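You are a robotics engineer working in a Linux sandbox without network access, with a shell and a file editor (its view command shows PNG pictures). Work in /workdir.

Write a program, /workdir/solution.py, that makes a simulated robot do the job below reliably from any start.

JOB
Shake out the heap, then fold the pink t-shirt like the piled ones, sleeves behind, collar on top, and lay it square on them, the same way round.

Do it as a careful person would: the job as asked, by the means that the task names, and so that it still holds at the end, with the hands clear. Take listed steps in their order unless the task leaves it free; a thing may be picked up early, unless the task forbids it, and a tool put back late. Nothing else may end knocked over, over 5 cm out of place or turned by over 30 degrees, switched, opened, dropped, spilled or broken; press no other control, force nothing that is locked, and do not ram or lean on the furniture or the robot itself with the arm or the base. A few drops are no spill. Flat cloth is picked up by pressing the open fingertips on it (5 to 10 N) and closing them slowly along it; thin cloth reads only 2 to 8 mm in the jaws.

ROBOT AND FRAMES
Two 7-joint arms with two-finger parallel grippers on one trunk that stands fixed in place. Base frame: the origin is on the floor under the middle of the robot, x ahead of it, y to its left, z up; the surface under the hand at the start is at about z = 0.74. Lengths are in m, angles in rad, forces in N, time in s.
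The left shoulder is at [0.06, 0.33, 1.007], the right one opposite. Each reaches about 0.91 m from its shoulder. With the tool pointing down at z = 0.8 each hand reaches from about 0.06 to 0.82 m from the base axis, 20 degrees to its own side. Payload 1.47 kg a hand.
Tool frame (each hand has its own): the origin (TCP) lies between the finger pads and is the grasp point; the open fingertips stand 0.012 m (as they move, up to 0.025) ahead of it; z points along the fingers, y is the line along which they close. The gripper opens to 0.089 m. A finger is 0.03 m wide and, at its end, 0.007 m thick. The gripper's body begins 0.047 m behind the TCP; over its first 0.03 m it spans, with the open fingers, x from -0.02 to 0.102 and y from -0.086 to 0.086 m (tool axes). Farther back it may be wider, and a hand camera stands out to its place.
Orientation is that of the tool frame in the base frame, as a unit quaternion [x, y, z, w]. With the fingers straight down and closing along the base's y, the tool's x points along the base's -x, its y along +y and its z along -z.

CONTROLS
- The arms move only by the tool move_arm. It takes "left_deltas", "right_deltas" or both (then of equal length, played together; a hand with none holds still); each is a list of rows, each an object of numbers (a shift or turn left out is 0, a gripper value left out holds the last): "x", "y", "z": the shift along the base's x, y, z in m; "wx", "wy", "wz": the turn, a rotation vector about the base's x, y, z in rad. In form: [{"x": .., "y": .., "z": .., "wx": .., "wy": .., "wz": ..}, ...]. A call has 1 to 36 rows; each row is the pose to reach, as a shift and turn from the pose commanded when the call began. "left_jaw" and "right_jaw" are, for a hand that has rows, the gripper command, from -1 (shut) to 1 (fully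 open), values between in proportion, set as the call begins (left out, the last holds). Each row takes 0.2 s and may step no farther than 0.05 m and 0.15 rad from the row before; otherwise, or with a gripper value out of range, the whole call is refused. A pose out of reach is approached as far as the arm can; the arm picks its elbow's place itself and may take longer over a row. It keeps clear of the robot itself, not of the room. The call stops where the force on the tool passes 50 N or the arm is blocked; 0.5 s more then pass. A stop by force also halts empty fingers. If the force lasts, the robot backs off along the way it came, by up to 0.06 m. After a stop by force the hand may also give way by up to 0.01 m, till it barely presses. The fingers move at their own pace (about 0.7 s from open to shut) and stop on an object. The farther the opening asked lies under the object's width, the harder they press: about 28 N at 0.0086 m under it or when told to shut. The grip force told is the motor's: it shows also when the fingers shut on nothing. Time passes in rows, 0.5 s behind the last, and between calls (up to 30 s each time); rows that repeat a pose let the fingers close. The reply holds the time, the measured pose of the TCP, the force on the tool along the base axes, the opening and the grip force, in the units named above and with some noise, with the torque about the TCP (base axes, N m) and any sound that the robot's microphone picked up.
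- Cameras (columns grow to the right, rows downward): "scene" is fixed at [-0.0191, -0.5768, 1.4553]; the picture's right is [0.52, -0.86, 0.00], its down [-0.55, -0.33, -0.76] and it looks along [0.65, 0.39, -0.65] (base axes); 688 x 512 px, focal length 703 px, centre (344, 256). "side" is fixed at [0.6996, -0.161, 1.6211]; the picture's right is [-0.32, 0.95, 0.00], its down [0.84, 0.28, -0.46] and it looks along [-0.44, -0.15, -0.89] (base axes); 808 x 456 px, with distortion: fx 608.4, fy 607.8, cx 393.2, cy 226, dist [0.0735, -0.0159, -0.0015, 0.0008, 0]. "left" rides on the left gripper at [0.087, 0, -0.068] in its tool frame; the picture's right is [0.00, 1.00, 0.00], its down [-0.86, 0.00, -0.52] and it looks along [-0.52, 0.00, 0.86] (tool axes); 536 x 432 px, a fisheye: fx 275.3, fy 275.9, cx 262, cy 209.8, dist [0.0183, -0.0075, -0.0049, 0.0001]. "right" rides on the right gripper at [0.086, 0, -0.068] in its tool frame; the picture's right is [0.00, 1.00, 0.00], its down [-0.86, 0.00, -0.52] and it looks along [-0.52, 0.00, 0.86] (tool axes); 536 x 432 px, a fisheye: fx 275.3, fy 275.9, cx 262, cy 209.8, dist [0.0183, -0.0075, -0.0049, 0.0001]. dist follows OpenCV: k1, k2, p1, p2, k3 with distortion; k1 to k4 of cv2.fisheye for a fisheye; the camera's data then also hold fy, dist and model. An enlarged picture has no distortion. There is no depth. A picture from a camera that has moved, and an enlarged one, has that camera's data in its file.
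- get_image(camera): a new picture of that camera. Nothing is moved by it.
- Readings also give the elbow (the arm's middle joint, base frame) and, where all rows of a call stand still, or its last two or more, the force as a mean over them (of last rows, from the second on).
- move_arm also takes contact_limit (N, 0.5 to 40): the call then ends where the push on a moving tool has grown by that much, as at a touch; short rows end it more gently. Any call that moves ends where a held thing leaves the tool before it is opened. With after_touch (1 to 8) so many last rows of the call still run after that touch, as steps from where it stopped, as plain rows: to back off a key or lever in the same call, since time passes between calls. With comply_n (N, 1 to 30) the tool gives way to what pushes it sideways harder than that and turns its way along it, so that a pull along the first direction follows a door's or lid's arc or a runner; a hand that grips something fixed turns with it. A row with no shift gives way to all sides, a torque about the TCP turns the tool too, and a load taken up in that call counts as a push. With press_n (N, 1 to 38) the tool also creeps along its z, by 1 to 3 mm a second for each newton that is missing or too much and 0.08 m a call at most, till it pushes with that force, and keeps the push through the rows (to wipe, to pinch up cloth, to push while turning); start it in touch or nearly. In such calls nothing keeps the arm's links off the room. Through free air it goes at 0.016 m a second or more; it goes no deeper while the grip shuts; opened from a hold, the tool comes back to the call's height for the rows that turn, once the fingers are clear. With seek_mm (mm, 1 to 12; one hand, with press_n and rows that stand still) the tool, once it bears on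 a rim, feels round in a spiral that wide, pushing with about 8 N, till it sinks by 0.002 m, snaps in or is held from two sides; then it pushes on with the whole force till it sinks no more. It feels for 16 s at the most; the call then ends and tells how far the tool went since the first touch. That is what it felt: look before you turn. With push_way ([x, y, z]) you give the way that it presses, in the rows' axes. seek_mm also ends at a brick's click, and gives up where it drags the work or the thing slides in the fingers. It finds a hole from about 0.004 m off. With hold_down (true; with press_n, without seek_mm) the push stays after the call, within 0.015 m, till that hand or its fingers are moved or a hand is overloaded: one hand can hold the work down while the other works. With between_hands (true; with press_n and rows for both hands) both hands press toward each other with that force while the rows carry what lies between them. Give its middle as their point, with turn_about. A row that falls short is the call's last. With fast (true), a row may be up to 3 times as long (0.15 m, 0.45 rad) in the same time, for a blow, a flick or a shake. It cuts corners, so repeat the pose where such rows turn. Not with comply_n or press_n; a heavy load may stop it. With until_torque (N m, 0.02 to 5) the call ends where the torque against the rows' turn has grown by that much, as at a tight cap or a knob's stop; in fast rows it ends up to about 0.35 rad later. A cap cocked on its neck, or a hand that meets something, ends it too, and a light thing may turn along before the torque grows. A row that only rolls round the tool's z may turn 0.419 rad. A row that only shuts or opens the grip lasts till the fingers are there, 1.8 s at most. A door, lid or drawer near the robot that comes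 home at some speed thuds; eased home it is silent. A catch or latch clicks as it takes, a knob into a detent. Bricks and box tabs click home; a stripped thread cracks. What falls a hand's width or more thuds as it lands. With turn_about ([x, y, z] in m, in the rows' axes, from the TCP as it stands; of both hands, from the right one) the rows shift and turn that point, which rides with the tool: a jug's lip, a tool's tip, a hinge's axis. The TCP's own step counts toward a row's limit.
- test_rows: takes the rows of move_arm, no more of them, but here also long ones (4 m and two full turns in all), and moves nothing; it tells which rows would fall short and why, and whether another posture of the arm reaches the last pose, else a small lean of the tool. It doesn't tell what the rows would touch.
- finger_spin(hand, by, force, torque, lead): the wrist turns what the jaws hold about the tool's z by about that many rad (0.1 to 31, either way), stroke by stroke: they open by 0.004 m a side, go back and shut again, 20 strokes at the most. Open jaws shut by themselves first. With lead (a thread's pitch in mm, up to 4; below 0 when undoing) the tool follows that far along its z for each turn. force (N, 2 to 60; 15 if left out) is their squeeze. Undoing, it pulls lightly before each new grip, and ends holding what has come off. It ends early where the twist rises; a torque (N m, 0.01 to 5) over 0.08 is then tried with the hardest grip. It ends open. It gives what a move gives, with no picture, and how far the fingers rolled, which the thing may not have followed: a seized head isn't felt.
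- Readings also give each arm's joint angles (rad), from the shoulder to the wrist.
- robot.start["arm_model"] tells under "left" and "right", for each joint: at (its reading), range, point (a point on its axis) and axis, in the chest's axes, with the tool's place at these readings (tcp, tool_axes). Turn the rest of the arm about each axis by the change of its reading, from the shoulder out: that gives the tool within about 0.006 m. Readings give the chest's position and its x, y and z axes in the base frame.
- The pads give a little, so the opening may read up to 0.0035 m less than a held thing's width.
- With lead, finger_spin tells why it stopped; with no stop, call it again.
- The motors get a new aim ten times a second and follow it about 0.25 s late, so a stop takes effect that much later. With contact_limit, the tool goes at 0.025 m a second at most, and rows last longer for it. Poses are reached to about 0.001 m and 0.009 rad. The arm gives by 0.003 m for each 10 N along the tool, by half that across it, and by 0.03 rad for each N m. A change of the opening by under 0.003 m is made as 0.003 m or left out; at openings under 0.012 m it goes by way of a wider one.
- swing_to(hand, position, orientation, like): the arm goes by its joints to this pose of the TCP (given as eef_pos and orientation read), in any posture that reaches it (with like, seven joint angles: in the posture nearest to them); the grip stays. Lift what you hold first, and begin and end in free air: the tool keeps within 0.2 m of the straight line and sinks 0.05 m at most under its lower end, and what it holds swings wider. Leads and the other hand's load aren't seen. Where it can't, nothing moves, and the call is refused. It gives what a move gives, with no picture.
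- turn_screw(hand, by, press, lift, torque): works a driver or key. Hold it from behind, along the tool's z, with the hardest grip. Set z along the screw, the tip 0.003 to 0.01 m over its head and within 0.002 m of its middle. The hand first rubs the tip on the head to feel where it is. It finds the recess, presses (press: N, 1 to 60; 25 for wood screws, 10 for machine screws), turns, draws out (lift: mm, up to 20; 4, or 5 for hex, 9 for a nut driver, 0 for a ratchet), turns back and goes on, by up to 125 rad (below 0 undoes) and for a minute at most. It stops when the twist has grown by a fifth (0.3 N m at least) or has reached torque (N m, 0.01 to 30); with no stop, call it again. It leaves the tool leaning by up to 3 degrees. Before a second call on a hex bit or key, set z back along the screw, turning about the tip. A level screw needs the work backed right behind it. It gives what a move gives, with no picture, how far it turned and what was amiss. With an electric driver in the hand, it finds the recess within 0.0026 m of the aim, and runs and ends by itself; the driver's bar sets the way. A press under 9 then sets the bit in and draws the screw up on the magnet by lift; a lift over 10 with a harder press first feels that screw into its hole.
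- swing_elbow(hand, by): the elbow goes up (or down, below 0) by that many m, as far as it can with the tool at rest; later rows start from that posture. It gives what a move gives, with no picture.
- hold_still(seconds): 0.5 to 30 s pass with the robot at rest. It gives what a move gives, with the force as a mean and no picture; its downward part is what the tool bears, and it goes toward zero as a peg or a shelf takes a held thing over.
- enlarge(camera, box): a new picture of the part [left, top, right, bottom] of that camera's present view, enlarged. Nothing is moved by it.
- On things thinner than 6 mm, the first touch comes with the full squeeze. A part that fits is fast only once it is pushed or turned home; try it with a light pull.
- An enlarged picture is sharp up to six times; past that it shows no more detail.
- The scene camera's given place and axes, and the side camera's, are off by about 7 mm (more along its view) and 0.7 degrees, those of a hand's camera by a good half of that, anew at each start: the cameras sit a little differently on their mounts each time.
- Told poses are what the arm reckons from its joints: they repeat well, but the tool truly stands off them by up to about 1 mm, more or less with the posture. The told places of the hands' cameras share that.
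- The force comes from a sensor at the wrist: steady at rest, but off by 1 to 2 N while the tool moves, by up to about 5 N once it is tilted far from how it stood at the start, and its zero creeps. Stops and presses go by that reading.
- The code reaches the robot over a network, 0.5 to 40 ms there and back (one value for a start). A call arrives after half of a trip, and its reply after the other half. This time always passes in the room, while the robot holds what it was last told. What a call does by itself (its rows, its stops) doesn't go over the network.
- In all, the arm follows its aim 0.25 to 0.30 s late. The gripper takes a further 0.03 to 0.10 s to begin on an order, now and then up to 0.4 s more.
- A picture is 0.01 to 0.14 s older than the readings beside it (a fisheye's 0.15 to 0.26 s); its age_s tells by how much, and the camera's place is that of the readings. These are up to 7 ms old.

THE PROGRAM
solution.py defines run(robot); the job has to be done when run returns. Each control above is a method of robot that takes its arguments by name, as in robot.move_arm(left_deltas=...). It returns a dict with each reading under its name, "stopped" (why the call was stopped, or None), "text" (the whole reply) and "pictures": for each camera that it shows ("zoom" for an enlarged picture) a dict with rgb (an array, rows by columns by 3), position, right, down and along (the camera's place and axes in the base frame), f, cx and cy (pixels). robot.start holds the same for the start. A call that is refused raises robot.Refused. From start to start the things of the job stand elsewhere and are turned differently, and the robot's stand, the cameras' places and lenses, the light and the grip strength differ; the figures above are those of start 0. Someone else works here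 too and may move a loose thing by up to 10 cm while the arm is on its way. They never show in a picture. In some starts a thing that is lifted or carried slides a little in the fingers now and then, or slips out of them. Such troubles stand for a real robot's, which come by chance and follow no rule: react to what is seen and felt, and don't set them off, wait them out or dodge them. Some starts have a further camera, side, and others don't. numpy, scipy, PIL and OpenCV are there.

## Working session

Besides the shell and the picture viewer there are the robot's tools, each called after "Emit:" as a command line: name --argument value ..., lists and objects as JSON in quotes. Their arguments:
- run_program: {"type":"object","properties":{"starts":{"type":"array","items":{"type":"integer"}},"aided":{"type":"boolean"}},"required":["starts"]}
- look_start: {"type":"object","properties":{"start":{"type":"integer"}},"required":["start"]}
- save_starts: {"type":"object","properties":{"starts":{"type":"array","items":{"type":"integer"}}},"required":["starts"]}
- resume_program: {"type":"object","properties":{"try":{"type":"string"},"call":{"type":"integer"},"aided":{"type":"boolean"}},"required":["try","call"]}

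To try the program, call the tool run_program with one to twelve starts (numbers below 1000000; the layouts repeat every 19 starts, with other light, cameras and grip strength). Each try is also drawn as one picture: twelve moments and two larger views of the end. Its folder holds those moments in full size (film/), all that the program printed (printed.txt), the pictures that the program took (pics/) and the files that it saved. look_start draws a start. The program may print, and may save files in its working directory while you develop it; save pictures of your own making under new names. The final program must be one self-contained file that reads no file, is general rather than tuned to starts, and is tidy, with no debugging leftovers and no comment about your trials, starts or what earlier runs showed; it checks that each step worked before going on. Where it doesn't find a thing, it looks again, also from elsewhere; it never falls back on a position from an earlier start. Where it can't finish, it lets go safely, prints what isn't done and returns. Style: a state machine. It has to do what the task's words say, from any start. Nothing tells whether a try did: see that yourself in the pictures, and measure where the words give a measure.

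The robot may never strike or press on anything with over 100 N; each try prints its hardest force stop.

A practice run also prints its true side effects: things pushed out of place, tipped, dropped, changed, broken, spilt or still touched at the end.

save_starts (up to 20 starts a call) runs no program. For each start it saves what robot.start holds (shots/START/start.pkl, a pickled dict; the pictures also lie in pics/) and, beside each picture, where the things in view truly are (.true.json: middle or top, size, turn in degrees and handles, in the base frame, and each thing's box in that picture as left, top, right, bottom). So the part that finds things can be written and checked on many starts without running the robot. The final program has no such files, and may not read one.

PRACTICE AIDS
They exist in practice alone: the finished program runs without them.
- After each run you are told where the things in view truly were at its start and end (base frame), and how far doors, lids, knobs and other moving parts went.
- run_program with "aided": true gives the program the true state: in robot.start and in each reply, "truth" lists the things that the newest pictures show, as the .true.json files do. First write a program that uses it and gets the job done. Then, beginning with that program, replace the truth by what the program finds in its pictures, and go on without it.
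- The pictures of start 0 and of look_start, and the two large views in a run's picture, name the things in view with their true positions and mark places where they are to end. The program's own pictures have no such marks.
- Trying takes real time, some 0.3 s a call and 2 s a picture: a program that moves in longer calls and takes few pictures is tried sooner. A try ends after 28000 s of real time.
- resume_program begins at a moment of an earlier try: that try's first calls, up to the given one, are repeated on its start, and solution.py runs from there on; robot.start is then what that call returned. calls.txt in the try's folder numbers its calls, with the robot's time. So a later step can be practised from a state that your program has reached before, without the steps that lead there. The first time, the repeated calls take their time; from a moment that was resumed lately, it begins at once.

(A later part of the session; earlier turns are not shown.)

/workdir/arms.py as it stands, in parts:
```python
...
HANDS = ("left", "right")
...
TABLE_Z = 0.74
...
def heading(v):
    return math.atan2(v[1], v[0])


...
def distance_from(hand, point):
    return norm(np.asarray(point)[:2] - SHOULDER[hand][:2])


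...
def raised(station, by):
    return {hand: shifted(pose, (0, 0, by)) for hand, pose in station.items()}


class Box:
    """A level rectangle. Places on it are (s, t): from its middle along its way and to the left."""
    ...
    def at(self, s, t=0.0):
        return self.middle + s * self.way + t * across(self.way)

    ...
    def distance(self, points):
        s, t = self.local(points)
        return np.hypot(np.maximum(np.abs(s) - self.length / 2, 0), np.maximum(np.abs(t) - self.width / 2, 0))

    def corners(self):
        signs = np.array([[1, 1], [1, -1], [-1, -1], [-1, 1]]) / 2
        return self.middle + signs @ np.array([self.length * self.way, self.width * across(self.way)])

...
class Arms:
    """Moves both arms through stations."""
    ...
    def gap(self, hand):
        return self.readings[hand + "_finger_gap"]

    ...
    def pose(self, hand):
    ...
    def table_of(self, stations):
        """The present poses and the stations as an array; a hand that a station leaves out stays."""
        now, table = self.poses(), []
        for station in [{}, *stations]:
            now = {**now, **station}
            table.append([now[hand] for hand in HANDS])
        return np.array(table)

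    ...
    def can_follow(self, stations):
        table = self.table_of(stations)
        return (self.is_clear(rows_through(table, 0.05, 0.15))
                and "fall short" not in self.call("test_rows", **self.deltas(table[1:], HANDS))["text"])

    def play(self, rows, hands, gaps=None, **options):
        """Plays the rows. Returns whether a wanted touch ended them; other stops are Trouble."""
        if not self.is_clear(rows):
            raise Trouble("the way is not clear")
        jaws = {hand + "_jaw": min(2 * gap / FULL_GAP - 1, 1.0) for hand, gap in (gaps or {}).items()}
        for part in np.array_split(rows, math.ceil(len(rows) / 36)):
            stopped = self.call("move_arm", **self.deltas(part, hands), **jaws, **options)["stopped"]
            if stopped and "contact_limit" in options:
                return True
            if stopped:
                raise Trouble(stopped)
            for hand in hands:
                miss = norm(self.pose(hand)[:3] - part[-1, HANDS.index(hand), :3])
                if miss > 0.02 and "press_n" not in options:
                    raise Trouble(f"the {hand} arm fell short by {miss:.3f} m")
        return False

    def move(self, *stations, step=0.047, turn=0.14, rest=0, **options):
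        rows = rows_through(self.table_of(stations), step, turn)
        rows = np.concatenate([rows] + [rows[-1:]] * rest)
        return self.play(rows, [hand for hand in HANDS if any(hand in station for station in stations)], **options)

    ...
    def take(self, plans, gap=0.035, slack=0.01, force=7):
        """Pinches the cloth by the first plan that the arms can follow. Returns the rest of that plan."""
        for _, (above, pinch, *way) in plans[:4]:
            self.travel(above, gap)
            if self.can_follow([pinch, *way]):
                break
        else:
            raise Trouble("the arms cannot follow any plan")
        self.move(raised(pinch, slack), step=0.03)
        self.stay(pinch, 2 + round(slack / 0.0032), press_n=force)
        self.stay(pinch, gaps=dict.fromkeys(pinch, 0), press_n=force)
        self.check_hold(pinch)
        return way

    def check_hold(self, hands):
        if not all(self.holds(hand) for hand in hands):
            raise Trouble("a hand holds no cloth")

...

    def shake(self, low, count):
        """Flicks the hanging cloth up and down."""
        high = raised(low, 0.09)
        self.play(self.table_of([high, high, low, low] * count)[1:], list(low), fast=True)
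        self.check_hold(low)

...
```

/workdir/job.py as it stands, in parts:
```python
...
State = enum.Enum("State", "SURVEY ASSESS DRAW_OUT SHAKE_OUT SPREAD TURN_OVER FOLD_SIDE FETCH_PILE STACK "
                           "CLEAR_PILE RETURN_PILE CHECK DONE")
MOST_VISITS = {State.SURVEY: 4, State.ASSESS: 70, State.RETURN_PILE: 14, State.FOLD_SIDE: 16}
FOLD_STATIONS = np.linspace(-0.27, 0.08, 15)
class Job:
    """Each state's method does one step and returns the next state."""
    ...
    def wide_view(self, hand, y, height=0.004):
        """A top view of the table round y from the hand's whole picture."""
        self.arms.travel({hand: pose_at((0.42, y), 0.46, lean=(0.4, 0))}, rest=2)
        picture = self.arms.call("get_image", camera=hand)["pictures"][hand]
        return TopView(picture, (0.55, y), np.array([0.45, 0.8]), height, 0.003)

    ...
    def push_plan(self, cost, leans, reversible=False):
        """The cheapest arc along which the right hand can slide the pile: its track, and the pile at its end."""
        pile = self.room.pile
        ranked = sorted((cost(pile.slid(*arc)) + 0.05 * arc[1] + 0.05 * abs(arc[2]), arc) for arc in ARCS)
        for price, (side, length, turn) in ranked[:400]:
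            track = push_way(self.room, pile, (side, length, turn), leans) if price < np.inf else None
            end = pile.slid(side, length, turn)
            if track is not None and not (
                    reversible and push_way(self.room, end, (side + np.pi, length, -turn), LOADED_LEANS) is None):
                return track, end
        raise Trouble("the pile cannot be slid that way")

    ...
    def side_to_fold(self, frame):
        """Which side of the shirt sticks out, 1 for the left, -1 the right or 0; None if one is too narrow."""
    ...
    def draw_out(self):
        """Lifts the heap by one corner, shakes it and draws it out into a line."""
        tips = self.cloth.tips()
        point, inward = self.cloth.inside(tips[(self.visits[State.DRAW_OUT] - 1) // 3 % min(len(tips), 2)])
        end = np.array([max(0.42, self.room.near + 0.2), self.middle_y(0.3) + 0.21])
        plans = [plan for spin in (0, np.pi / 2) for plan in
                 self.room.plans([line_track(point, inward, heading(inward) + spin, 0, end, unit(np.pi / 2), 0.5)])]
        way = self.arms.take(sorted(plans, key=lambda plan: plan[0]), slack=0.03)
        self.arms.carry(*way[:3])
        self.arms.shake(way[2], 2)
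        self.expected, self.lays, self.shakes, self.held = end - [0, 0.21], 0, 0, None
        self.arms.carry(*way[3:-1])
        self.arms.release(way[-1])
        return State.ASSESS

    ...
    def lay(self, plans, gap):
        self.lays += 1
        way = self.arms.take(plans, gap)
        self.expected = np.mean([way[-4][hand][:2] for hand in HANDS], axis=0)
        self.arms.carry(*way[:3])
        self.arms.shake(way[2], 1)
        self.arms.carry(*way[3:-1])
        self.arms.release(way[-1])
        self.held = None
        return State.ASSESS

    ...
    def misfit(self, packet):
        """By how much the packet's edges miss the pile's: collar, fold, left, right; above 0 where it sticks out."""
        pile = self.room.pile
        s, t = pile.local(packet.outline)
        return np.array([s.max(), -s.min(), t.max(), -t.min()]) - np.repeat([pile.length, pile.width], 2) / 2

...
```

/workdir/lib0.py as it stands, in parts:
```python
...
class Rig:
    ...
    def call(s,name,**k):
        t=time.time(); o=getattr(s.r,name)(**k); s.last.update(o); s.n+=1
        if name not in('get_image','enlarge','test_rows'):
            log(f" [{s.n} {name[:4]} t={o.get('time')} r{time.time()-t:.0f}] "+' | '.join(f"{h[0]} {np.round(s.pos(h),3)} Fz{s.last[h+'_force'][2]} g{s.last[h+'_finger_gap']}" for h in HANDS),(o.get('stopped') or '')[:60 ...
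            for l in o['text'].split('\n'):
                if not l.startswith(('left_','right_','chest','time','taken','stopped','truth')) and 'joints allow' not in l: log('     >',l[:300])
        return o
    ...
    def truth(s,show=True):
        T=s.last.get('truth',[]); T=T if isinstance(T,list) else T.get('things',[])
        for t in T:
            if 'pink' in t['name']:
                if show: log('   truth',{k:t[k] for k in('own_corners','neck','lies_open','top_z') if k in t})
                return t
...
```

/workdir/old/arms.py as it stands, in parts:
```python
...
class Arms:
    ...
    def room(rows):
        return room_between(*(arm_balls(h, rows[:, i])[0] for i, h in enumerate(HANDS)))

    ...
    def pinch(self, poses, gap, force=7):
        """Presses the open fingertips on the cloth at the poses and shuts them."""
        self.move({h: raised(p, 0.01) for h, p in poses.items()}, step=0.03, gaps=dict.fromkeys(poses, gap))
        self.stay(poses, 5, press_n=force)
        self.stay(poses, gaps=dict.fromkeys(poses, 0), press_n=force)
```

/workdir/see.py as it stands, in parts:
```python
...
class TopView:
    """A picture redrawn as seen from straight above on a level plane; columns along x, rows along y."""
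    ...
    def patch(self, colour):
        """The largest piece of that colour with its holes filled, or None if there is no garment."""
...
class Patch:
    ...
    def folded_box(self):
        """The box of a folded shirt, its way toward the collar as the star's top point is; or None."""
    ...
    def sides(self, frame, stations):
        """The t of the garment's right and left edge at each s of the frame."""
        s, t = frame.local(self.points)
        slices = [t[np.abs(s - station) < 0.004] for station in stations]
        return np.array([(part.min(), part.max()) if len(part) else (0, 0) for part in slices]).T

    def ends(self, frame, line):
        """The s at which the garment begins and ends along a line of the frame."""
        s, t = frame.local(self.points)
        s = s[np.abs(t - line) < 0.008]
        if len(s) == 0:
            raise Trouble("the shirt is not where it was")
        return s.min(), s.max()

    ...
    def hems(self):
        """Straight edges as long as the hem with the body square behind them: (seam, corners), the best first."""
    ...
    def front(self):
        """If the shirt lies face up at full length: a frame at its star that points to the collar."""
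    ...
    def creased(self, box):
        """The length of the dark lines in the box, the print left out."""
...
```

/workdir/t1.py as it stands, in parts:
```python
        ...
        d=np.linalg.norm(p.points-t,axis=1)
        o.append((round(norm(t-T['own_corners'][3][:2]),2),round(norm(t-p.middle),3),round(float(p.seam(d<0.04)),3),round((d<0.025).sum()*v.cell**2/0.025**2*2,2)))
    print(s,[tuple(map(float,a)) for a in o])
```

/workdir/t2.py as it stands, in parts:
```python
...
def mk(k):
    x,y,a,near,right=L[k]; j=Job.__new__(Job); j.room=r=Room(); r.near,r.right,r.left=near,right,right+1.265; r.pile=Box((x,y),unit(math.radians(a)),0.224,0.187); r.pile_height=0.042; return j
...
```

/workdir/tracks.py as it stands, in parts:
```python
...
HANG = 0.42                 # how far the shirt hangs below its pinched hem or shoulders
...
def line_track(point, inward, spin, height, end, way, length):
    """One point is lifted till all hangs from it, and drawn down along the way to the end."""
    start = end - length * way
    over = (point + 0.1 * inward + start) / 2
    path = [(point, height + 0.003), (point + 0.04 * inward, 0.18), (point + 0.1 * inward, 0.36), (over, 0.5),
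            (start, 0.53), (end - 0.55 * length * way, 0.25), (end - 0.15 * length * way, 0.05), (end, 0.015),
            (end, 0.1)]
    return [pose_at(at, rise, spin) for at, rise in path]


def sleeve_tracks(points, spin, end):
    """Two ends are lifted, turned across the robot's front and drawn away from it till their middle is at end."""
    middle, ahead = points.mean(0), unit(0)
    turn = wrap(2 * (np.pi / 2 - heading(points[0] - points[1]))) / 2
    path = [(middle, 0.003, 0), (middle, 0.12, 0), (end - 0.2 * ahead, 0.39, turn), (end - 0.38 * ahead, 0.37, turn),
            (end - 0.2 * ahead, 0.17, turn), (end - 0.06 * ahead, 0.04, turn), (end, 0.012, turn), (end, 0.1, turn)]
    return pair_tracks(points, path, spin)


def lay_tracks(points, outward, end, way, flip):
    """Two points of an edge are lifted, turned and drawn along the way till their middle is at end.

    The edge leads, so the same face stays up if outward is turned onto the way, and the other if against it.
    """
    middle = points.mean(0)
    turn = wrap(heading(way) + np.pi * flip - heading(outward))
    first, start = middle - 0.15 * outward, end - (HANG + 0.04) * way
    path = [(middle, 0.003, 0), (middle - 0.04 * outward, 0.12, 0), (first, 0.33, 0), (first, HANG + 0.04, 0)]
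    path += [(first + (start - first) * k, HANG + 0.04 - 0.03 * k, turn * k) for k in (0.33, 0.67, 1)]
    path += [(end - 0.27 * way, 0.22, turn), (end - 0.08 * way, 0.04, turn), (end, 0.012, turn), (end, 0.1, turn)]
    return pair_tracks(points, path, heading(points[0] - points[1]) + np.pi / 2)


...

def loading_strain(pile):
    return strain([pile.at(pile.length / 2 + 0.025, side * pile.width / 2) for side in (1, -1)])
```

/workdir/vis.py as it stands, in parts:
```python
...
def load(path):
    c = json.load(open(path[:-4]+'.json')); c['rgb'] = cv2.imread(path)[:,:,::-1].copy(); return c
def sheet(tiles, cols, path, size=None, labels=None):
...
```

```bash
cd /workdir; python - <<'E'
s=open('tracks.py').read()
a=s.index('def loading_strain')
s=s[:a]+'''def loading_strain(pile):
    """The same for laying a packet on the pile, from above its collar's end down to its other end."""
    side = math.copysign(pile.width / 2 - 0.01, pile.way[0])
    return max(distance_from(hand, pile.at(s, t)) + more for hand, t in zip(HANDS, (side, -side))
               for s, more in ((pile.length / 2 + 0.025, 0), (-pile.length / 2, 0.04)))
'''
open('tracks.py','w').write(s)
s=open('job.py').read()
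s=s.replace("in ranked[:400]:","in ranked:").replace("if price < np.inf else None","if price < np.inf else None")
open('job.py','w').write(s)
E
python t2.py
```

```text
0 (0.44,-0.63,1) dock (0.41,-0.42,17) 0.77 lean 0.0 t0.2 place (0.50,-0.04,75) [0.7, 0.77, 0.77, 0.78] t4.0 stack [0.27] sleeve [0.0] back (0.44,-0.63,1)
1 (0.40,-0.80,-31) dock (0.48,-0.37,9) 0.81 lean 0.0 t0.2 place (0.46,-0.02,0) [0.33, 0.37, 0.43] t4.1 stack [0.35] sleeve [0.0] back (0.40,-0.80,-31)
2 (0.35,-0.23,9) dock (0.35,-0.23,9) 0.61 lean 0.0 t0.0 place (0.46,0.08,0) [0.51, 0.55, 0.65, 0.82] t6.5 stack [0.39] sleeve [0.0]
3 (0.34,-0.56,10) dock (0.32,-0.43,6) 0.77 lean 0.0 t0.2 place (0.46,-0.00,0) [0.29, 0.32, 0.32, 0.63] t6.0 stack [0.52] sleeve [0.0] back (0.34,-0.56,10)
4 (0.61,-0.31,1) dock (0.51,-0.32,17) 0.77 lean 0.0 t0.3 place (0.54,0.06,-90) [1.09, 1.14, 1.15, 1.32] t4.5 stack [1.39] sleeve [0.0] back (0.61,-0.31,1)
5 (0.46,-0.33,-9) dock (0.46,-0.33,-9) 0.81 lean 0.0 t0.0 place (0.50,0.08,-75) [0.66, 0.75, 0.77, 0.78] t5.4 stack [0.53] sleeve [0.0]
6 (0.44,-0.24,-6) dock (0.44,-0.24,-6) 0.72 lean 0.0 t0.0 place (0.46,0.10,0) [0.55, 0.64, 0.68, 0.75] t6.4 stack [0.37] sleeve [0.0]
7 (0.46,-0.20,-4) dock (0.46,-0.20,-4) 0.71 lean 0.0 t0.0 place (0.48,0.16,-90) [1.12, 1.2, 1.27] t4.3 stack [0.54] sleeve [0.0]
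8 (0.68,-0.34,10) dock (0.64,-0.22,30) 0.77 lean 0.0 t0.3 place (0.62,0.04,0) [3.49, 5.63, 5.86, 5.87] t3.7 stack [0.33] sleeve [0.04] back (0.68,-0.34,10)
9 (0.56,-0.26,13) dock (0.56,-0.26,13) 0.78 lean 0.0 t0.0 place (0.52,0.10,-75) [0.9, 0.98, 1.04, 1.05] t4.3 stack [0.68] sleeve [0.0]
10 (0.45,-0.70,1) dock (0.41,-0.43,13) 0.80 lean 0.0 t0.3 place (0.48,-0.04,90) [0.8, 0.81, 0.81, 0.82] t5.2 stack [0.32] sleeve [0.0] back (0.45,-0.70,1)
11 (0.56,-0.75,23) dock (0.43,-0.41,19) 0.77 lean 0.3 t0.2 place (0.48,-0.02,90) [0.78, 0.79, 0.84, 1.09] t4.8 stack [0.27] sleeve [0.0] back (0.56,-0.75,23)
12 (0.48,-0.70,30) dock (0.38,-0.44,14) 0.79 lean 0.0 t0.3 place (0.50,-0.06,75) [0.66, 0.79, 0.79, 0.8] t5.3 stack [0.44] sleeve [0.0] back (0.48,-0.70,30)
15 (0.55,-0.71,21) dock (0.43,-0.41,21) 0.78 lean 0.2 t0.2 place (0.48,-0.02,90) [0.77, 0.78, 0.79, 0.91] t4.5 stack [0.37] sleeve [0.0] back (0.55,-0.71,21)
16 (0.50,-0.74,-8) dock (0.46,-0.39,20) 0.78 lean 0.0 t0.3 place (0.48,-0.02,90) [0.77, 0.78, 0.82, 1.3] t5.4 stack [0.27] sleeve [0.0] back (0.50,-0.74,-8)
18 (0.61,-0.35,-21) dock (0.63,-0.15,11) 0.78 lean 0.0 t0.3 place (0.52,0.20,-90) [1.83, 1.99, 1.99, 3.98] t5.1 stack [0.67] sleeve [0.0] back (0.61,-0.35,-21)
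```

```bash
cd /workdir; cat > dev.py <<'E'
import os,time,sys,json,pickle,traceback,builtins
import job
from job import *
np.set_printoptions(suppress=True,precision=3,linewidth=200)
_log=None
def log(*a):
    global _log
    if _log is None: _log=open('log.txt','a')
    builtins.print(*a,file=_log,flush=True)
job.print=lambda *a: log('!!',*a)
def startno(): return int(os.getcwd().split('start')[-1].split('_')[0])
def truth(s,name='pink'):
    T=s.readings.get('truth',[]); T=T if isinstance(T,list) else T.get('things',[])
    for t in T:
        if name in t['name']: return t
_call=Arms.call; Arms.n=0
def call(s,name,**k):
    t=time.time(); o=_call(s,name,**k); Arms.n+=1
    if name=='move_arm':
        log(f"  [{Arms.n} t={o.get('time')}] "+' | '.join(f"{h[0]}{s.pose(h)[:3]} {np.round(s.pose(h)[3:],1)} F{np.round(s.readings[h+'_force'])} g{s.gap(h)}" for h in HANDS if h+'_deltas' in k),(o.get('stopped') or '')[:90])
        for l in o['text'].split('\n'):
            if not l.startswith(('left_','right_','chest','time','taken','stopped','truth')) and 'joints allow' not in l: log('     >',l[:300])
    elif name=='test_rows' and 'fall short' in o['text']: log(f'  [{Arms.n} test]',o['text'][:300].replace('\n',' '))
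    return o
Arms.call=call
_find=Job.find; Job.k=0; Job.last='start'
def B(b): return b and f'({b.middle[0]:.3f},{b.middle[1]:.3f},{math.degrees(heading(b.way)):.0f},{b.length:.3f}x{b.width:.3f})'
def find(s,colour,guess,height,distance):
    p=_find(s,colour,guess,height,distance); t=truth(s.arms,colour)
    v=TopView(s.arms.readings['pictures']['zoom'],p.middle,0.3 if distance>0.4 else 0.2,height,0.0012 if distance>0.4 else 0.0008); img=v.rgb.copy()
    if t and 'own_corners' in t:
        for q in t['own_corners']+[t['neck']]: cv2.circle(img,tuple(((np.array(q[:2])-v.origin)/v.cell).astype(int)),3,(0,0,255),-1)
    if s.room.pile and distance<0.4: cv2.polylines(img,[((s.room.pile.corners()-v.origin)/v.cell).astype('i4')],True,(255,255,0))
    Job.k+=1; cv2.imwrite(f'top_{Job.k:02d}_{colour}_{Job.last}.jpg',img.transpose(1,0,2)[::-1,::-1,::-1])
    c=dict(s.arms.readings['pictures']['zoom']); pickle.dump((c,p.middle,height,t),open(f'top_{Job.k:02d}.pkl','wb'))
    if colour=='pink':
        f=p.front()
        log(f'LOOK {Job.k} [{Arms.n}] at {p.middle} area {p.area:.3f} hems',[(round(float(a),2),B(h)) for a,h in p.hems()],'front',B(f),f and round(float(p.creased(Box(f.at(-0.11),f.way,0.3,0.15))),2),t and {k:t[k] for k in('lies_open','top_z')})
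        if f: log('   sides',p.sides(f,FOLD_STATIONS[::2]).ravel())
        if distance<0.4: log('   misfit',s.misfit(p),B(p.folded_box()))
    else: log(f'LOOK {Job.k} pile',B(p.folded_box()),t and (t['centre'],t['yaw']+90))
    return p
Job.find=find
def traced(name):
    inner=getattr(Job,name)
    def step(s):
        if name!='assess': Job.last=name
        if name!='assess': log(f'== {name} [{Arms.n}] t={s.arms.readings["time"]}')
        if name in Job.stop_at: return State.DONE
        r=inner(s)
        if name=='survey': log('room',np.array([s.room.near,s.room.right,s.room.left,s.room.pile_height]))
        return r
    setattr(Job,name,step)
Job.stop_at=()
for st in State:
    if st is not State.DONE: traced(st.name.lower())
def guarded(f):
    try: f()
    except Exception: log(traceback.format_exc()); builtins.print('crash')
E
cat > solution.py <<'E'
import sys
sys.path.insert(0,'/workdir')
from dev import *
MOST_VISITS[State.ASSESS]=11
def run(robot):
    guarded(Job(robot).run)
E
cat > tops.py <<'E'
import sys,glob,cv2,numpy as np
from vis import sheet
# tops.py RUN [starts,comma or all] [from:to] [tile]
run=int(sys.argv[1]); st=sys.argv[2] if len(sys.argv)>2 else 'all'; sl=sys.argv[3] if len(sys.argv)>3 else ':'; w=int(sys.argv[4]) if len(sys.argv)>4 else 160
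R=[]
for d in sorted(glob.glob('runs/%03d_*'%run),key=lambda d:int(d.split('start')[1].split('_')[0])):
    n=d.split('start')[1]
    if st!='all' and n not in st.split(','): continue
    F=sorted(glob.glob(d+'/top_*pink*.jpg'))
    F=eval('F['+sl+']') if ':' in sl else [f for f in F if any(k in f for k in sl.split(','))]
    R.append([(cv2.imread(f)[:,:,::-1],n+' '+f.split('/')[-1][4:-4].replace('_pink_',' ')) for f in F])
if len(sys.argv)>5: A=[t for r in R for t in r]; c=int(sys.argv[5])
else:
    c=max(map(len,R)); A=[t for r in R for t in r+[(np.zeros((9,9,3),'u1'),'')]*(c-len(r))]
sheet([a for a,_ in A],c,'v/a.jpg',(w,w),[b for _,b in A])
E
```

```text
(no output)
```

Emit:
run_program --starts '[76,77,78,79,80,81,82,83,84,85,86,87]' --aided true

```text
start 76: the program ran to its end; ended at 256 s after 144 calls; force stops 0; side effects: none; picture: runs/021_start76/film.png
truly, at the start (base frame, m): pink t-shirt middle [0.555, -0.416, 0.766], its own corners (two of the hem, then the upper outer ends) [[0.572, -0.425, 0.741], [0.543, -0.364, 0.741], [0.525, -0.326, 0.745], [0.614, -0.496, 0.741]], the middle of its top edge [0.565, -0.302, 0.741], 23% lying open; folded teal t-shirt middle [0.441, -0.633, 0.771], turned -89.0 degrees; folded purple t-shirt middle [0.448, -0.632, 0.75], turned -90.0 degrees
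truly, at the end (base frame, m): pink t-shirt middle [0.416, -0.3, 0.778], its own corners (two of the hem, then the upper outer ends) [[0.487, -0.295, 0.742], [0.34, -0.24, 0.748], [0.446, -0.375, 0.744], [0.488, -0.268, 0.78]], the middle of its top edge [0.413, -0.351, 0.796], 17% lying open; folded teal t-shirt middle [0.441, -0.633, 0.771], turned -89.0 degrees; folded purple t-shirt middle [0.448, -0.632, 0.75], turned -90.0 degrees

start 77: the program ran to its end; ended at 245 s after 146 calls; force stops 0; side effects: none; picture: runs/021_start77/film.png
truly, at the start (base frame, m): pink t-shirt middle [0.473, -0.442, 0.766], its own corners (two of the hem, then the upper outer ends) [[0.491, -0.448, 0.741], [0.454, -0.392, 0.741], [0.431, -0.357, 0.745], [0.542, -0.512, 0.741]], the middle of its top edge [0.467, -0.327, 0.741], 24% lying open; folded teal t-shirt middle [0.402, -0.798, 0.771], turned -121.0 degrees; folded purple t-shirt middle [0.406, -0.796, 0.75], turned -122.0 degrees
truly, at the end (base frame, m): pink t-shirt middle [0.416, -0.386, 0.778], its own corners (two of the hem, then the upper outer ends) [[0.397, -0.317, 0.743], [0.423, -0.308, 0.755], [0.449, -0.348, 0.789], [0.402, -0.468, 0.741]], the middle of its top edge [0.445, -0.364, 0.759], 17% lying open; folded teal t-shirt middle [0.402, -0.798, 0.771], turned -121.0 degrees

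start 78: the program ran to its end; ended at 88 s after 48 calls; force stops 0; side effects: none; picture: runs/021_start78/film.png
truly, at the start (base frame, m): pink t-shirt middle [0.481, 0.069, 0.766], its own corners (two of the hem, then the upper outer ends) [[0.5, 0.065, 0.741], [0.459, 0.118, 0.741], [0.432, 0.15, 0.745], [0.556, 0.005, 0.741]], the middle of its top edge [0.466, 0.183, 0.741], 24% lying open; folded teal t-shirt middle [0.349, -0.228, 0.771], turned -81.0 degrees; folded purple t-shirt middle [0.357, -0.22, 0.75], turned -82.0 degrees
truly, at the end (base frame, m): pink t-shirt middle [0.462, -0.119, 0.788], its own corners (two of the hem, then the upper outer ends) [[0.415, -0.115, 0.753], [0.416, -0.052, 0.742], [0.426, -0.104, 0.82], [0.511, -0.109, 0.741]], the middle of its top edge [0.457, -0.069, 0.788], 15% lying open

start 79: the program ran to its end; ended at 260 s after 144 calls; force stops 0; side effects: none; picture: runs/021_start79/film.png
truly, at the start (base frame, m): pink t-shirt middle [0.4, -0.232, 0.766], its own corners (two of the hem, then the upper outer ends) [[0.417, -0.239, 0.741], [0.385, -0.181, 0.741], [0.364, -0.144, 0.745], [0.464, -0.308, 0.741]], the middle of its top edge [0.403, -0.117, 0.741], 24% lying open; folded teal t-shirt middle [0.343, -0.56, 0.771], turned -80.0 degrees; folded purple t-shirt middle [0.351, -0.552, 0.75], turned -81.0 degrees
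truly, at the end (base frame, m): pink t-shirt middle [0.431, -0.292, 0.778], its own corners (two of the hem, then the upper outer ends) [[0.462, -0.319, 0.742], [0.436, -0.296, 0.773], [0.478, -0.277, 0.818], [0.397, -0.251, 0.741]], the middle of its top edge [0.516, -0.296, 0.784], 20% lying open; folded teal t-shirt middle [0.343, -0.56, 0.771], turned -80.0 degrees; folded purple t-shirt middle [0.351, -0.552, 0.75], turned -81.0 degrees

start 80: the program ran to its end; ended at 184 s after 120 calls; force stops 0; side effects: none; picture: runs/021_start80/film.png
truly, at the start (base frame, m): pink t-shirt middle [0.593, -0.066, 0.766], its own corners (two of the hem, then the upper outer ends) [[0.607, -0.079, 0.741], [0.598, -0.013, 0.741], [0.592, 0.029, 0.745], [0.625, -0.16, 0.741]], the middle of its top edge [0.638, 0.04, 0.741], 24% lying open; folded teal t-shirt middle [0.61, -0.306, 0.771], turned -89.0 degrees; folded purple t-shirt middle [0.617, -0.305, 0.75], turned -90.0 degrees
truly, at the end (base frame, m): pink t-shirt middle [0.491, -0.214, 0.782], its own corners (two of the hem, then the upper outer ends) [[0.461, -0.207, 0.741], [0.563, -0.203, 0.742], [0.511, -0.21, 0.786], [0.469, -0.258, 0.75]], the middle of its top edge [0.41, -0.175, 0.802], 19% lying open

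start 81: the program ran to its end; ended at 124 s after 79 calls; force stops 1, the hardest at 50 N; side effects: none; picture: runs/021_start81/film.png
truly, at the start (base frame, m): pink t-shirt middle [0.42, 0.003, 0.766], its own corners (two of the hem, then the upper outer ends) [[0.434, -0.011, 0.741], [0.426, 0.056, 0.741], [0.42, 0.097, 0.745], [0.451, -0.091, 0.741]], the middle of its top edge [0.466, 0.108, 0.741], 24% lying open; folded teal t-shirt middle [0.457, -0.325, 0.771], turned -99.0 degrees; folded purple t-shirt middle [0.463, -0.333, 0.75], turned -100.0 degrees
truly, at the end (base frame, m): pink t-shirt middle [0.399, -0.172, 0.781], its own corners (two of the hem, then the upper outer ends) [[0.363, -0.22, 0.754], [0.363, -0.15, 0.741], [0.488, -0.198, 0.744], [0.434, -0.232, 0.776]], the middle of its top edge [0.401, -0.209, 0.764], 16% lying open

start 82: the program ran to its end; ended at 109 s after 66 calls; force stops 0; side effects: none; picture: runs/021_start82/film.png
truly, at the start (base frame, m): pink t-shirt middle [0.524, 0.118, 0.766], its own corners (two of the hem, then the upper outer ends) [[0.543, 0.12, 0.741], [0.488, 0.158, 0.741], [0.454, 0.182, 0.745], [0.615, 0.079, 0.741]], the middle of its top edge [0.476, 0.223, 0.741], 24% lying open; folded teal t-shirt middle [0.437, -0.236, 0.771], turned -96.0 degrees; folded purple t-shirt middle [0.444, -0.241, 0.75], turned -97.0 degrees
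truly, at the end (base frame, m): pink t-shirt middle [0.429, -0.09, 0.784], its own corners (two of the hem, then the upper outer ends) [[0.404, -0.013, 0.746], [0.407, -0.021, 0.751], [0.466, -0.053, 0.816], [0.48, -0.134, 0.768]], the middle of its top edge [0.467, -0.112, 0.789], 16% lying open

start 83: the program ran to its end; ended at 60 s after 36 calls; force stops 0; side effects: none; picture: runs/021_start83/film.png
truly, at the start (base frame, m): pink t-shirt middle [0.56, 0.079, 0.766], its own corners (two of the hem, then the upper outer ends) [[0.576, 0.069, 0.741], [0.553, 0.132, 0.741], [0.538, 0.171, 0.745], [0.612, -0.005, 0.741]], the middle of its top edge [0.58, 0.192, 0.741], 24% lying open; folded teal t-shirt middle [0.46, -0.198, 0.771], turned -94.0 degrees; folded purple t-shirt middle [0.466, -0.201, 0.75], turned -95.0 degrees
truly, at the end (base frame, m): pink t-shirt middle [0.469, -0.033, 0.771], its own corners (two of the hem, then the upper outer ends) [[0.432, -0.116, 0.786], [0.428, -0.056, 0.741], [0.527, -0.043, 0.741], [0.417, 0.078, 0.742]], the middle of its top edge [0.531, -0.015, 0.741], 21% lying open

start 84: the program ran to its end; ended at 128 s after 82 calls; force stops 1, the hardest at 50 N; side effects: none; picture: runs/021_start84/film.png
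truly, at the start (base frame, m): pink t-shirt middle [0.637, -0.123, 0.766], its own corners (two of the hem, then the upper outer ends) [[0.654, -0.132, 0.741], [0.628, -0.07, 0.741], [0.611, -0.031, 0.745], [0.693, -0.204, 0.741]], the middle of its top edge [0.652, -0.009, 0.741], 24% lying open; folded teal t-shirt middle [0.682, -0.345, 0.771], turned -80.0 degrees; folded purple t-shirt middle [0.69, -0.337, 0.75], turned -81.0 degrees
truly, at the end (base frame, m): pink t-shirt middle [0.618, -0.213, 0.774], its own corners (two of the hem, then the upper outer ends) [[0.629, -0.162, 0.748], [0.599, -0.172, 0.744], [0.695, -0.208, 0.741], [0.622, -0.177, 0.741]], the middle of its top edge [0.688, -0.224, 0.741], 18% lying open

start 85: the program ran to its end; ended at 215 s after 120 calls; force stops 0; side effects: none; picture: runs/021_start85/film.png
truly, at the start (base frame, m): pink t-shirt middle [0.512, 0.03, 0.766], its own corners (two of the hem, then the upper outer ends) [[0.527, 0.019, 0.741], [0.51, 0.083, 0.741], [0.498, 0.124, 0.745], [0.556, -0.059, 0.741]], the middle of its top edge [0.542, 0.141, 0.741], 24% lying open; folded teal t-shirt middle [0.559, -0.263, 0.771], turned -77.0 degrees; folded purple t-shirt middle [0.566, -0.255, 0.75], turned -78.0 degrees
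truly, at the end (base frame, m): pink t-shirt middle [0.454, -0.137, 0.777], its own corners (two of the hem, then the upper outer ends) [[0.446, -0.089, 0.768], [0.501, -0.08, 0.803], [0.475, -0.122, 0.741], [0.347, -0.165, 0.741]], the middle of its top edge [0.518, -0.187, 0.794], 22% lying open

start 86: the program ran to its end; ended at 261 s after 146 calls; force stops 0; side effects: none; picture: runs/021_start86/film.png
truly, at the start (base frame, m): pink t-shirt middle [0.584, -0.382, 0.766], its own corners (two of the hem, then the upper outer ends) [[0.602, -0.385, 0.741], [0.557, -0.336, 0.741], [0.528, -0.305, 0.745], [0.663, -0.44, 0.741]], the middle of its top edge [0.559, -0.27, 0.741], 24% lying open; folded teal t-shirt middle [0.447, -0.705, 0.771], turned -89.0 degrees; folded purple t-shirt middle [0.454, -0.704, 0.75], turned -90.0 degrees
truly, at the end (base frame, m): pink t-shirt middle [0.465, -0.352, 0.772], its own corners (two of the hem, then the upper outer ends) [[0.384, -0.337, 0.744], [0.447, -0.266, 0.77], [0.488, -0.265, 0.747], [0.415, -0.445, 0.741]], the middle of its top edge [0.494, -0.389, 0.77], 22% lying open; folded teal t-shirt middle [0.447, -0.705, 0.771], turned -89.0 degrees; folded purple t-shirt middle [0.454, -0.704, 0.75], turned -90.0 degrees

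start 87: the program ran to its end; ended at 261 s after 144 calls; force stops 0; side effects: none; picture: runs/021_start87/film.png
truly, at the start (base frame, m): pink t-shirt middle [0.572, -0.449, 0.766], its own corners (two of the hem, then the upper outer ends) [[0.589, -0.459, 0.741], [0.565, -0.396, 0.741], [0.55, -0.357, 0.745], [0.625, -0.533, 0.741]], the middle of its top edge [0.591, -0.336, 0.741], 24% lying open; folded teal t-shirt middle [0.559, -0.751, 0.771], turned -67.0 degrees; folded purple t-shirt middle [0.565, -0.749, 0.75], turned -68.0 degrees
truly, at the end (base frame, m): pink t-shirt middle [0.457, -0.351, 0.775], its own corners (two of the hem, then the upper outer ends) [[0.462, -0.329, 0.741], [0.409, -0.345, 0.741], [0.492, -0.416, 0.741], [0.487, -0.314, 0.749]], the middle of its top edge [0.525, -0.375, 0.758], 17% lying open; folded teal t-shirt middle [0.559, -0.751, 0.771], turned -67.0 degrees; folded purple t-shirt middle [0.565, -0.749, 0.75], turned -68.0 degrees
```

```bash
cd /workdir; head -32 runs/021_start76/log.txt | cut -c1-250; grep -h '^!!' runs/021*/log.txt | cut -c1-120 | sort | uniq -c | sort -rn | head; grep -h -B2 "passed its limit" runs/021_start8[14]/log.txt | cut -c1-250 | head -12
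```

```text
== survey [0] t=0.0
  [1 t=3.5] l[0.36 0.4  1.05] [-0.  0. -0.] F[-0.  0.  0.] g0.0888 | r[ 0.42  -0.524  1.2  ] [ 0.4  0.  -0. ] F[0. 0. 0.] g0.0888 
  [3 t=5.3] l[0.42  0.299 1.2  ] [ 0.4 -0.  -0. ] F[-0.  0.  0.] g0.0888 | r[ 0.36 -0.46  1.05] [ 0. -0.  0.] F[ 0. -0.  0.] g0.0888 
  [5 t=7.4] l[0.36  0.401 1.05 ] [ 0.  0. -0.] F[-0.  0. -0.] g0.0888 | r[ 0.441 -0.634  0.892] [ 0.  -0.  -0.7] F[0. 0. 0.] g0.0 
  [6 t=8.6] r[ 0.441 -0.634  0.829] [-0.   0.  -0.7] F[0. 0. 0.] g0.0 
  [7 t=11.5] r[ 0.442 -0.634  0.78 ] [-0.   0.  -0.7] F[0. 0. 0.] g0.0 stopped in row 6 (right hand): the force on the tool changed by as much as was asked; the 
  [8 t=12.7] r[ 0.441 -0.634  0.89 ] [-0.   0.  -0.7] F[ 0. -0. -0.] g0.0 
  [9 t=15.1] l[0.36 0.4  1.05] [-0. -0. -0.] F[-0. -0. -0.] g0.0888 | r[ 0.392 -0.634  1.08 ] [0.3 0.  0. ] F[0. 0. 0.] g0.0888 
LOOK 1 pile (0.442,-0.630,1,0.213x0.177) ([0.441, -0.633, 0.771], 1.0)
room [ 0.241 -0.976  0.28   0.04 ]
  [11 t=17.2] l[0.36 0.4  1.05] [0. 0. 0.] F[-0.  0. -0.] g0.0888 | r[ 0.509 -0.408  1.18 ] [ 0.3 -0.  -0. ] F[0. 0. 0.] g0.0888 
LOOK 2 [12] at [ 0.554 -0.412] area 0.034 hems [] front None None {'lies_open': 0.23, 'top_z': 0.813}
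== draw_out [12] t=17.2
  [13 t=19.3] l[0.361 0.4   1.051] [-0. -0. -0.] F[-0.  0. -0.] g0.0888 | r[ 0.63  -0.504  0.832] [-0.  -0.   0.7] F[ 0.  0. -0.] g0.0348 
  [15 t=20.3] r[ 0.63  -0.504  0.773] [0.  0.  0.7] F[-0. -0.  0.] g0.0348 
  [16 t=23.1] r[ 0.631 -0.505  0.744] [0.  0.  0.7] F[-1.  1.  5.] g0.0352 
  [17 t=28.6] r[ 0.632 -0.504  0.745] [0.  0.  0.7] F[0. 1. 7.] g0.0068 
  [18 t=32.4] r[ 0.501 -0.359  1.234] [ 0.  -0.   0.7] F[ 0.  0. -0.] g0.004 
  [19 t=34.8] r[ 0.501 -0.359  1.284] [0.  0.  0.7] F[ 0.  0. -1.] g0.004 
     > right hand out of reach, approached as far as the arm can: row 1 (row 1: the arm is stretched; short by 0.047 m and 0.0 rad)
!! DRAW_OUT: the right arm fell short by 0.044 m
  [20 t=37.7] r[ 0.501 -0.359  0.831] [0.  0.  0.7] F[1. 0. 0.] g0.004 
  [21 t=39.1] l[0.361 0.4   1.05 ] [-0. -0. -0.] F[0. 0. 0.] g0.0888 | r[ 0.5   -0.359  0.83 ] [0.  0.  0.7] F[0. 0. 0.] g0.04 
  [22 t=40.1] l[0.361 0.4   1.05 ] [-0. -0.  0.] F[ 0. -0.  0.] g0.0888 | r[ 0.501 -0.359  0.88 ] [0.  0.  0.7] F[0. 0. 0.] g0.04 
  [23 t=41.9] l[0.36 0.4  1.05] [ 0.  0. -0.] F[-0.  0.  0.] g0.0888 | r[ 0.504 -0.413  1.18 ] [ 0.3 -0.   0. ] F[ 0. -0. -0.] g0.0888 
LOOK 3 [24] at [ 0.494 -0.347] area 0.024 hems [] front None None {'lies_open': 0.17, 'top_z': 0.85}
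== draw_out [24] t=41.9
  [25 t=43.8] l[0.36 0.4  1.05] [-0. -0.  0.] F[0. 0. 0.] g0.0888 | r[ 0.456 -0.432  0.834] [-0.   0.   1.1] F[0. 0. 0.] g0.0352 
  [27 t=45.0] r[ 0.455 -0.432  0.773] [0.  0.  1.1] F[0. 0. 0.] g0.0352 
  [28 t=47.8] r[ 0.455 -0.432  0.745] [0.  0.  1.1] F[0. 0. 5.] g0.0352 
  [29 t=49.3] r[ 0.455 -0.432  0.746] [ 0.  -0.   1.1] F[-1.  2.  7.] g0.006 
  [30 t=52.2] r[ 0.467 -0.316  1.237] [-0.  -0.   1.2] F[-0. -0. -0.] g0.0048 
      7 !! The pink t-shirt lies folded on the pile.
      5 !! Not done: ASSESS failed too often, so the pink t-shirt is not folded neatly on the pile.
      5 !! DRAW_OUT: the right arm fell short by 0.046 m
      5 !! DRAW_OUT: the right arm fell short by 0.042 m
      5 !! DRAW_OUT: the right arm fell short by 0.038 m
      4 !! DRAW_OUT: the right arm fell short by 0.072 m
      4 !! DRAW_OUT: the right arm fell short by 0.071 m
      4 !! DRAW_OUT: the right arm fell short by 0.045 m
      3 !! DRAW_OUT: the right arm fell short by 0.052 m
      3 !! DRAW_OUT: the right arm fell short by 0.050 m
== draw_out [48] t=76.4
  [49 t=78.7] l[0.361 0.4   1.05 ] [ 0.  0. -0.] F[0. 0. 0.] g0.0888 | r[ 0.366 -0.225  0.833] [-0.  -0.   1.2] F[ 0. -0.  0.] g0.0348 
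  [51 t=79.8] r[ 0.368 -0.224  0.782] [-0.  -0.   1.2] F[0. 1. 4.] g0.0348 stopped in row 2 (right hand): the force on the tool passed its limit at 50 N (the reading
     > stops so far: 1, the hardest at 50 N
!! DRAW_OUT: stopped in row 2 (right hand): the force on the tool passed its limit at 50 N (the readings are from after the stop); the commanded pose is now the measured one
--
== draw_out [63] t=100.0
  [64 t=101.8] l[0.36  0.4   1.051] [0. 0. 0.] F[-0.  0.  0.] g0.0887 | r[ 0.729 -0.25   0.836] [ 0.  -0.  -0.6] F[1. 0. 1.] g0.0352 
  [66 t=103.2] r[ 0.728 -0.251  0.781] [ 0.  -0.  -0.6] F[0. 0. 1.] g0.0352 stopped in row 3 (right hand): the force on the tool passed its limit at 50 N (the reading
     > stops so far: 1, the hardest at 50 N
!! DRAW_OUT: stopped in row 3 (right hand): the force on the tool passed its limit at 50 N (the readings are from after the stop); the commanded pose is now the measured one
```

```bash
cd /workdir; python - <<'E'
s=open('arms.py').read()
s=s.replace('''    def shake(self, low, count):
        """Flicks the hanging cloth up and down."""
        high = raised(low, 0.09)
        self.play(self.table_of([high, high, low, low] * count)[1:], list(low), fast=True)
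        self.check_hold(low)''','''    def shake(self, high, count):
        """Flicks the hanging cloth down and up."""
        low = raised(high, -0.08)
        self.play(self.table_of([low, low, high, high] * count)[1:], list(high), fast=True)
        self.check_hold(high)''')
s=s.replace('''        self.move(raised(pinch, slack), step=0.03)
''','''        pile, top = self.room.pile, TABLE_Z + self.room.pile_height
        for pose in pinch.values():
            if pile.distance(pose[:2]) < 0.04:
                slack = max(slack, top + 0.012 - pose[2])
        self.move(raised(pinch, slack), step=0.03)
''')
open('arms.py','w').write(s)
s=open('tracks.py').read()
s=s.replace("(point + 0.1 * inward, 0.36), (over, 0.5),\n            (start, 0.53),","(point + 0.1 * inward, 0.36), (over, 0.56),\n            (start, 0.51),")
s=s.replace("(end - 0.2 * ahead, 0.39, turn)","(end - 0.2 * ahead, 0.44, turn)")
s=s.replace("(first, 0.33, 0), (first, HANG + 0.04, 0)]","(first, 0.33, 0), (first, HANG + 0.09, 0)]")
s=s.replace("HANG + 0.04 - 0.03 * k","HANG + 0.05 - 0.04 * k")
open('tracks.py','w').write(s)
s=open('job.py').read()
s=s.replace("self.arms.shake(way[2], 2)","self.arms.shake(way[2], 1)")
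open('job.py','w').write(s)
s=open('dev.py').read()
s=s.replace("        r=inner(s)\n","""        try: r=inner(s)
        except Trouble as e:
            Job.troubles-=1
            if Job.troubles<0: log('!! STOP',name,e); return State.DONE
            raise
""").replace("Job.stop_at=()","Job.stop_at=(); Job.troubles=0")
open('dev.py','w').write(s)
E
cat > solution.py <<'E'
import sys
sys.path.insert(0,'/workdir')
from dev import *
MOST_VISITS[State.ASSESS]=9
MOST_VISITS[State.DRAW_OUT]=1
def run(robot):
    guarded(Job(robot).run)
E
grep -h "^room\|LOOK 1 " runs/021*/log.txt | paste - - | cut -c1-170
python - <<'E'
# offline smoke test of the later states with canned pictures
from vis import load
from job import *
from t2 import mk
import glob
np.set_printoptions(suppress=True,precision=3)
for f in sorted(glob.glob('runs/01[67]*/pics/*zoom.png')):
    c=load(f); v=TopView(c,(0.5,-0.1),0.4); p=v.patch(v.pink)
    if p is None: continue
    fr=p.front(); j=mk(0); j.cloth=p
    print(f[5:8],f[-12:-9],fr and (math.degrees(heading(fr.way)),p.creased(Box(fr.at(-0.11),fr.way,0.3,0.15)),j.side_to_fold(fr),p.ends(fr,0.07),p.sides(fr,FOLD_STATIONS[::2]).ravel()))
E
```

```text
LOOK 1 pile (0.442,-0.630,1,0.213x0.177) ([0.441, -0.633, 0.771], 1.0)	room [ 0.241 -0.976  0.28   0.04 ]
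LOOK 1 pile (0.407,-0.801,-30,0.215x0.176) ([0.402, -0.798, 0.771], -31.0)	room [ 0.25  -1.089  0.184  0.04 ]
LOOK 1 pile (0.354,-0.224,10,0.220x0.182) ([0.349, -0.228, 0.771], 9.0)	room [ 0.184 -0.587  0.685  0.04 ]
LOOK 1 pile (0.341,-0.561,11,0.215x0.179) ([0.343, -0.56, 0.771], 10.0)	room [ 0.241 -0.885  0.376  0.041]
LOOK 1 pile (0.610,-0.307,1,0.216x0.179) ([0.61, -0.306, 0.771], 1.0)	room [ 0.337 -0.638  0.625  0.04 ]
LOOK 1 pile (0.455,-0.322,-8,0.215x0.177) ([0.457, -0.325, 0.771], -9.0)	room [ 0.238 -0.629  0.622  0.04 ]
LOOK 1 pile (0.434,-0.235,-5,0.213x0.176) ([0.437, -0.236, 0.771], -6.0)	room [ 0.238 -0.533  0.736  0.042]
LOOK 1 pile (0.459,-0.203,-2,0.221x0.181) ([0.46, -0.198, 0.771], -4.0)	room [ 0.283 -0.596  0.676  0.04 ]
LOOK 1 pile (0.683,-0.347,11,0.216x0.178) ([0.682, -0.345, 0.771], 10.0)	room [ 0.388 -0.692  0.577  0.041]
LOOK 1 pile (0.554,-0.260,14,0.217x0.180) ([0.559, -0.263, 0.771], 13.0)	room [ 0.28  -0.581  0.685  0.04 ]
LOOK 1 pile (0.450,-0.706,1,0.217x0.181) ([0.447, -0.705, 0.771], 1.0)	room [ 0.292 -1.039  0.229  0.04 ]
LOOK 1 pile (0.556,-0.756,23,0.217x0.179) ([0.559, -0.751, 0.771], 23.0)	room [ 0.28  -1.042  0.226  0.04 ]
016 090 None
016 104 (-110.0681870437065, np.float64(0.0), -1, (np.float64(-0.29353146695789833), np.float64(0.12642833787984248)), array([-0.148, -0.155, -0.158, -0.159, -0.158, -0.197, -0.213, -0.175,
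        0.15 ,  0.16 ,  0.161,  0.162,  0.163,  0.214,  0.198,  0.179]))
016 118 (-110.85450532418473, np.float64(0.16158725215840017), -1, (np.float64(-0.3043025275890352), np.float64(0.1299005287663578)), array([-0.16 , -0.156, -0.155, -0.155, -0.155, -0.201, -0.226, -0.171,
        0.088,  0.088,  0.087,  0.087,  0.086,  0.088,  0.093,  0.096]))
016 132 (-108.73008891879965, np.float64(0.0), -1, (np.float64(-0.3011233935048099), np.float64(0.12681505992144687)), array([-0.114, -0.121, -0.117, -0.114, -0.114, -0.117, -0.121, -0.119,
        0.107,  0.107,  0.104,  0.102,  0.099,  0.097,  0.097,  0.096]))
017 133 (-108.71655294433077, np.float64(0.0), -1, (np.float64(-0.30175161110352705), np.float64(0.12760399329908212)), array([-0.114, -0.121, -0.117, -0.113, -0.114, -0.117, -0.121, -0.119,
        0.108,  0.107,  0.105,  0.103,  0.1  ,  0.097,  0.097,  0.096]))
017 146 None
```

```bash
cd /workdir; python - <<'E'
from vis import load,sheet
from see import *
import glob
def show(v): return v.rgb.transpose(1,0,2)[::-1,::-1]
T=[]
for f in ['runs/016_start38/pics/104_zoom.png','runs/016_start38/pics/118_zoom.png','runs/016_start38/pics/132_zoom.png','runs/017_start38/pics/146_zoom.png']:
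    v=TopView(load(f),(0.48,-0.1),0.28,cell=0.0012); T.append(show(v))
T.append(cv2.imread(sorted(glob.glob('runs/021_start79/pics/*right.png'))[1])[:,:,::-1])
sheet(T,5,'v/a.jpg',(380,380))
E
```

```text
(no output)
```

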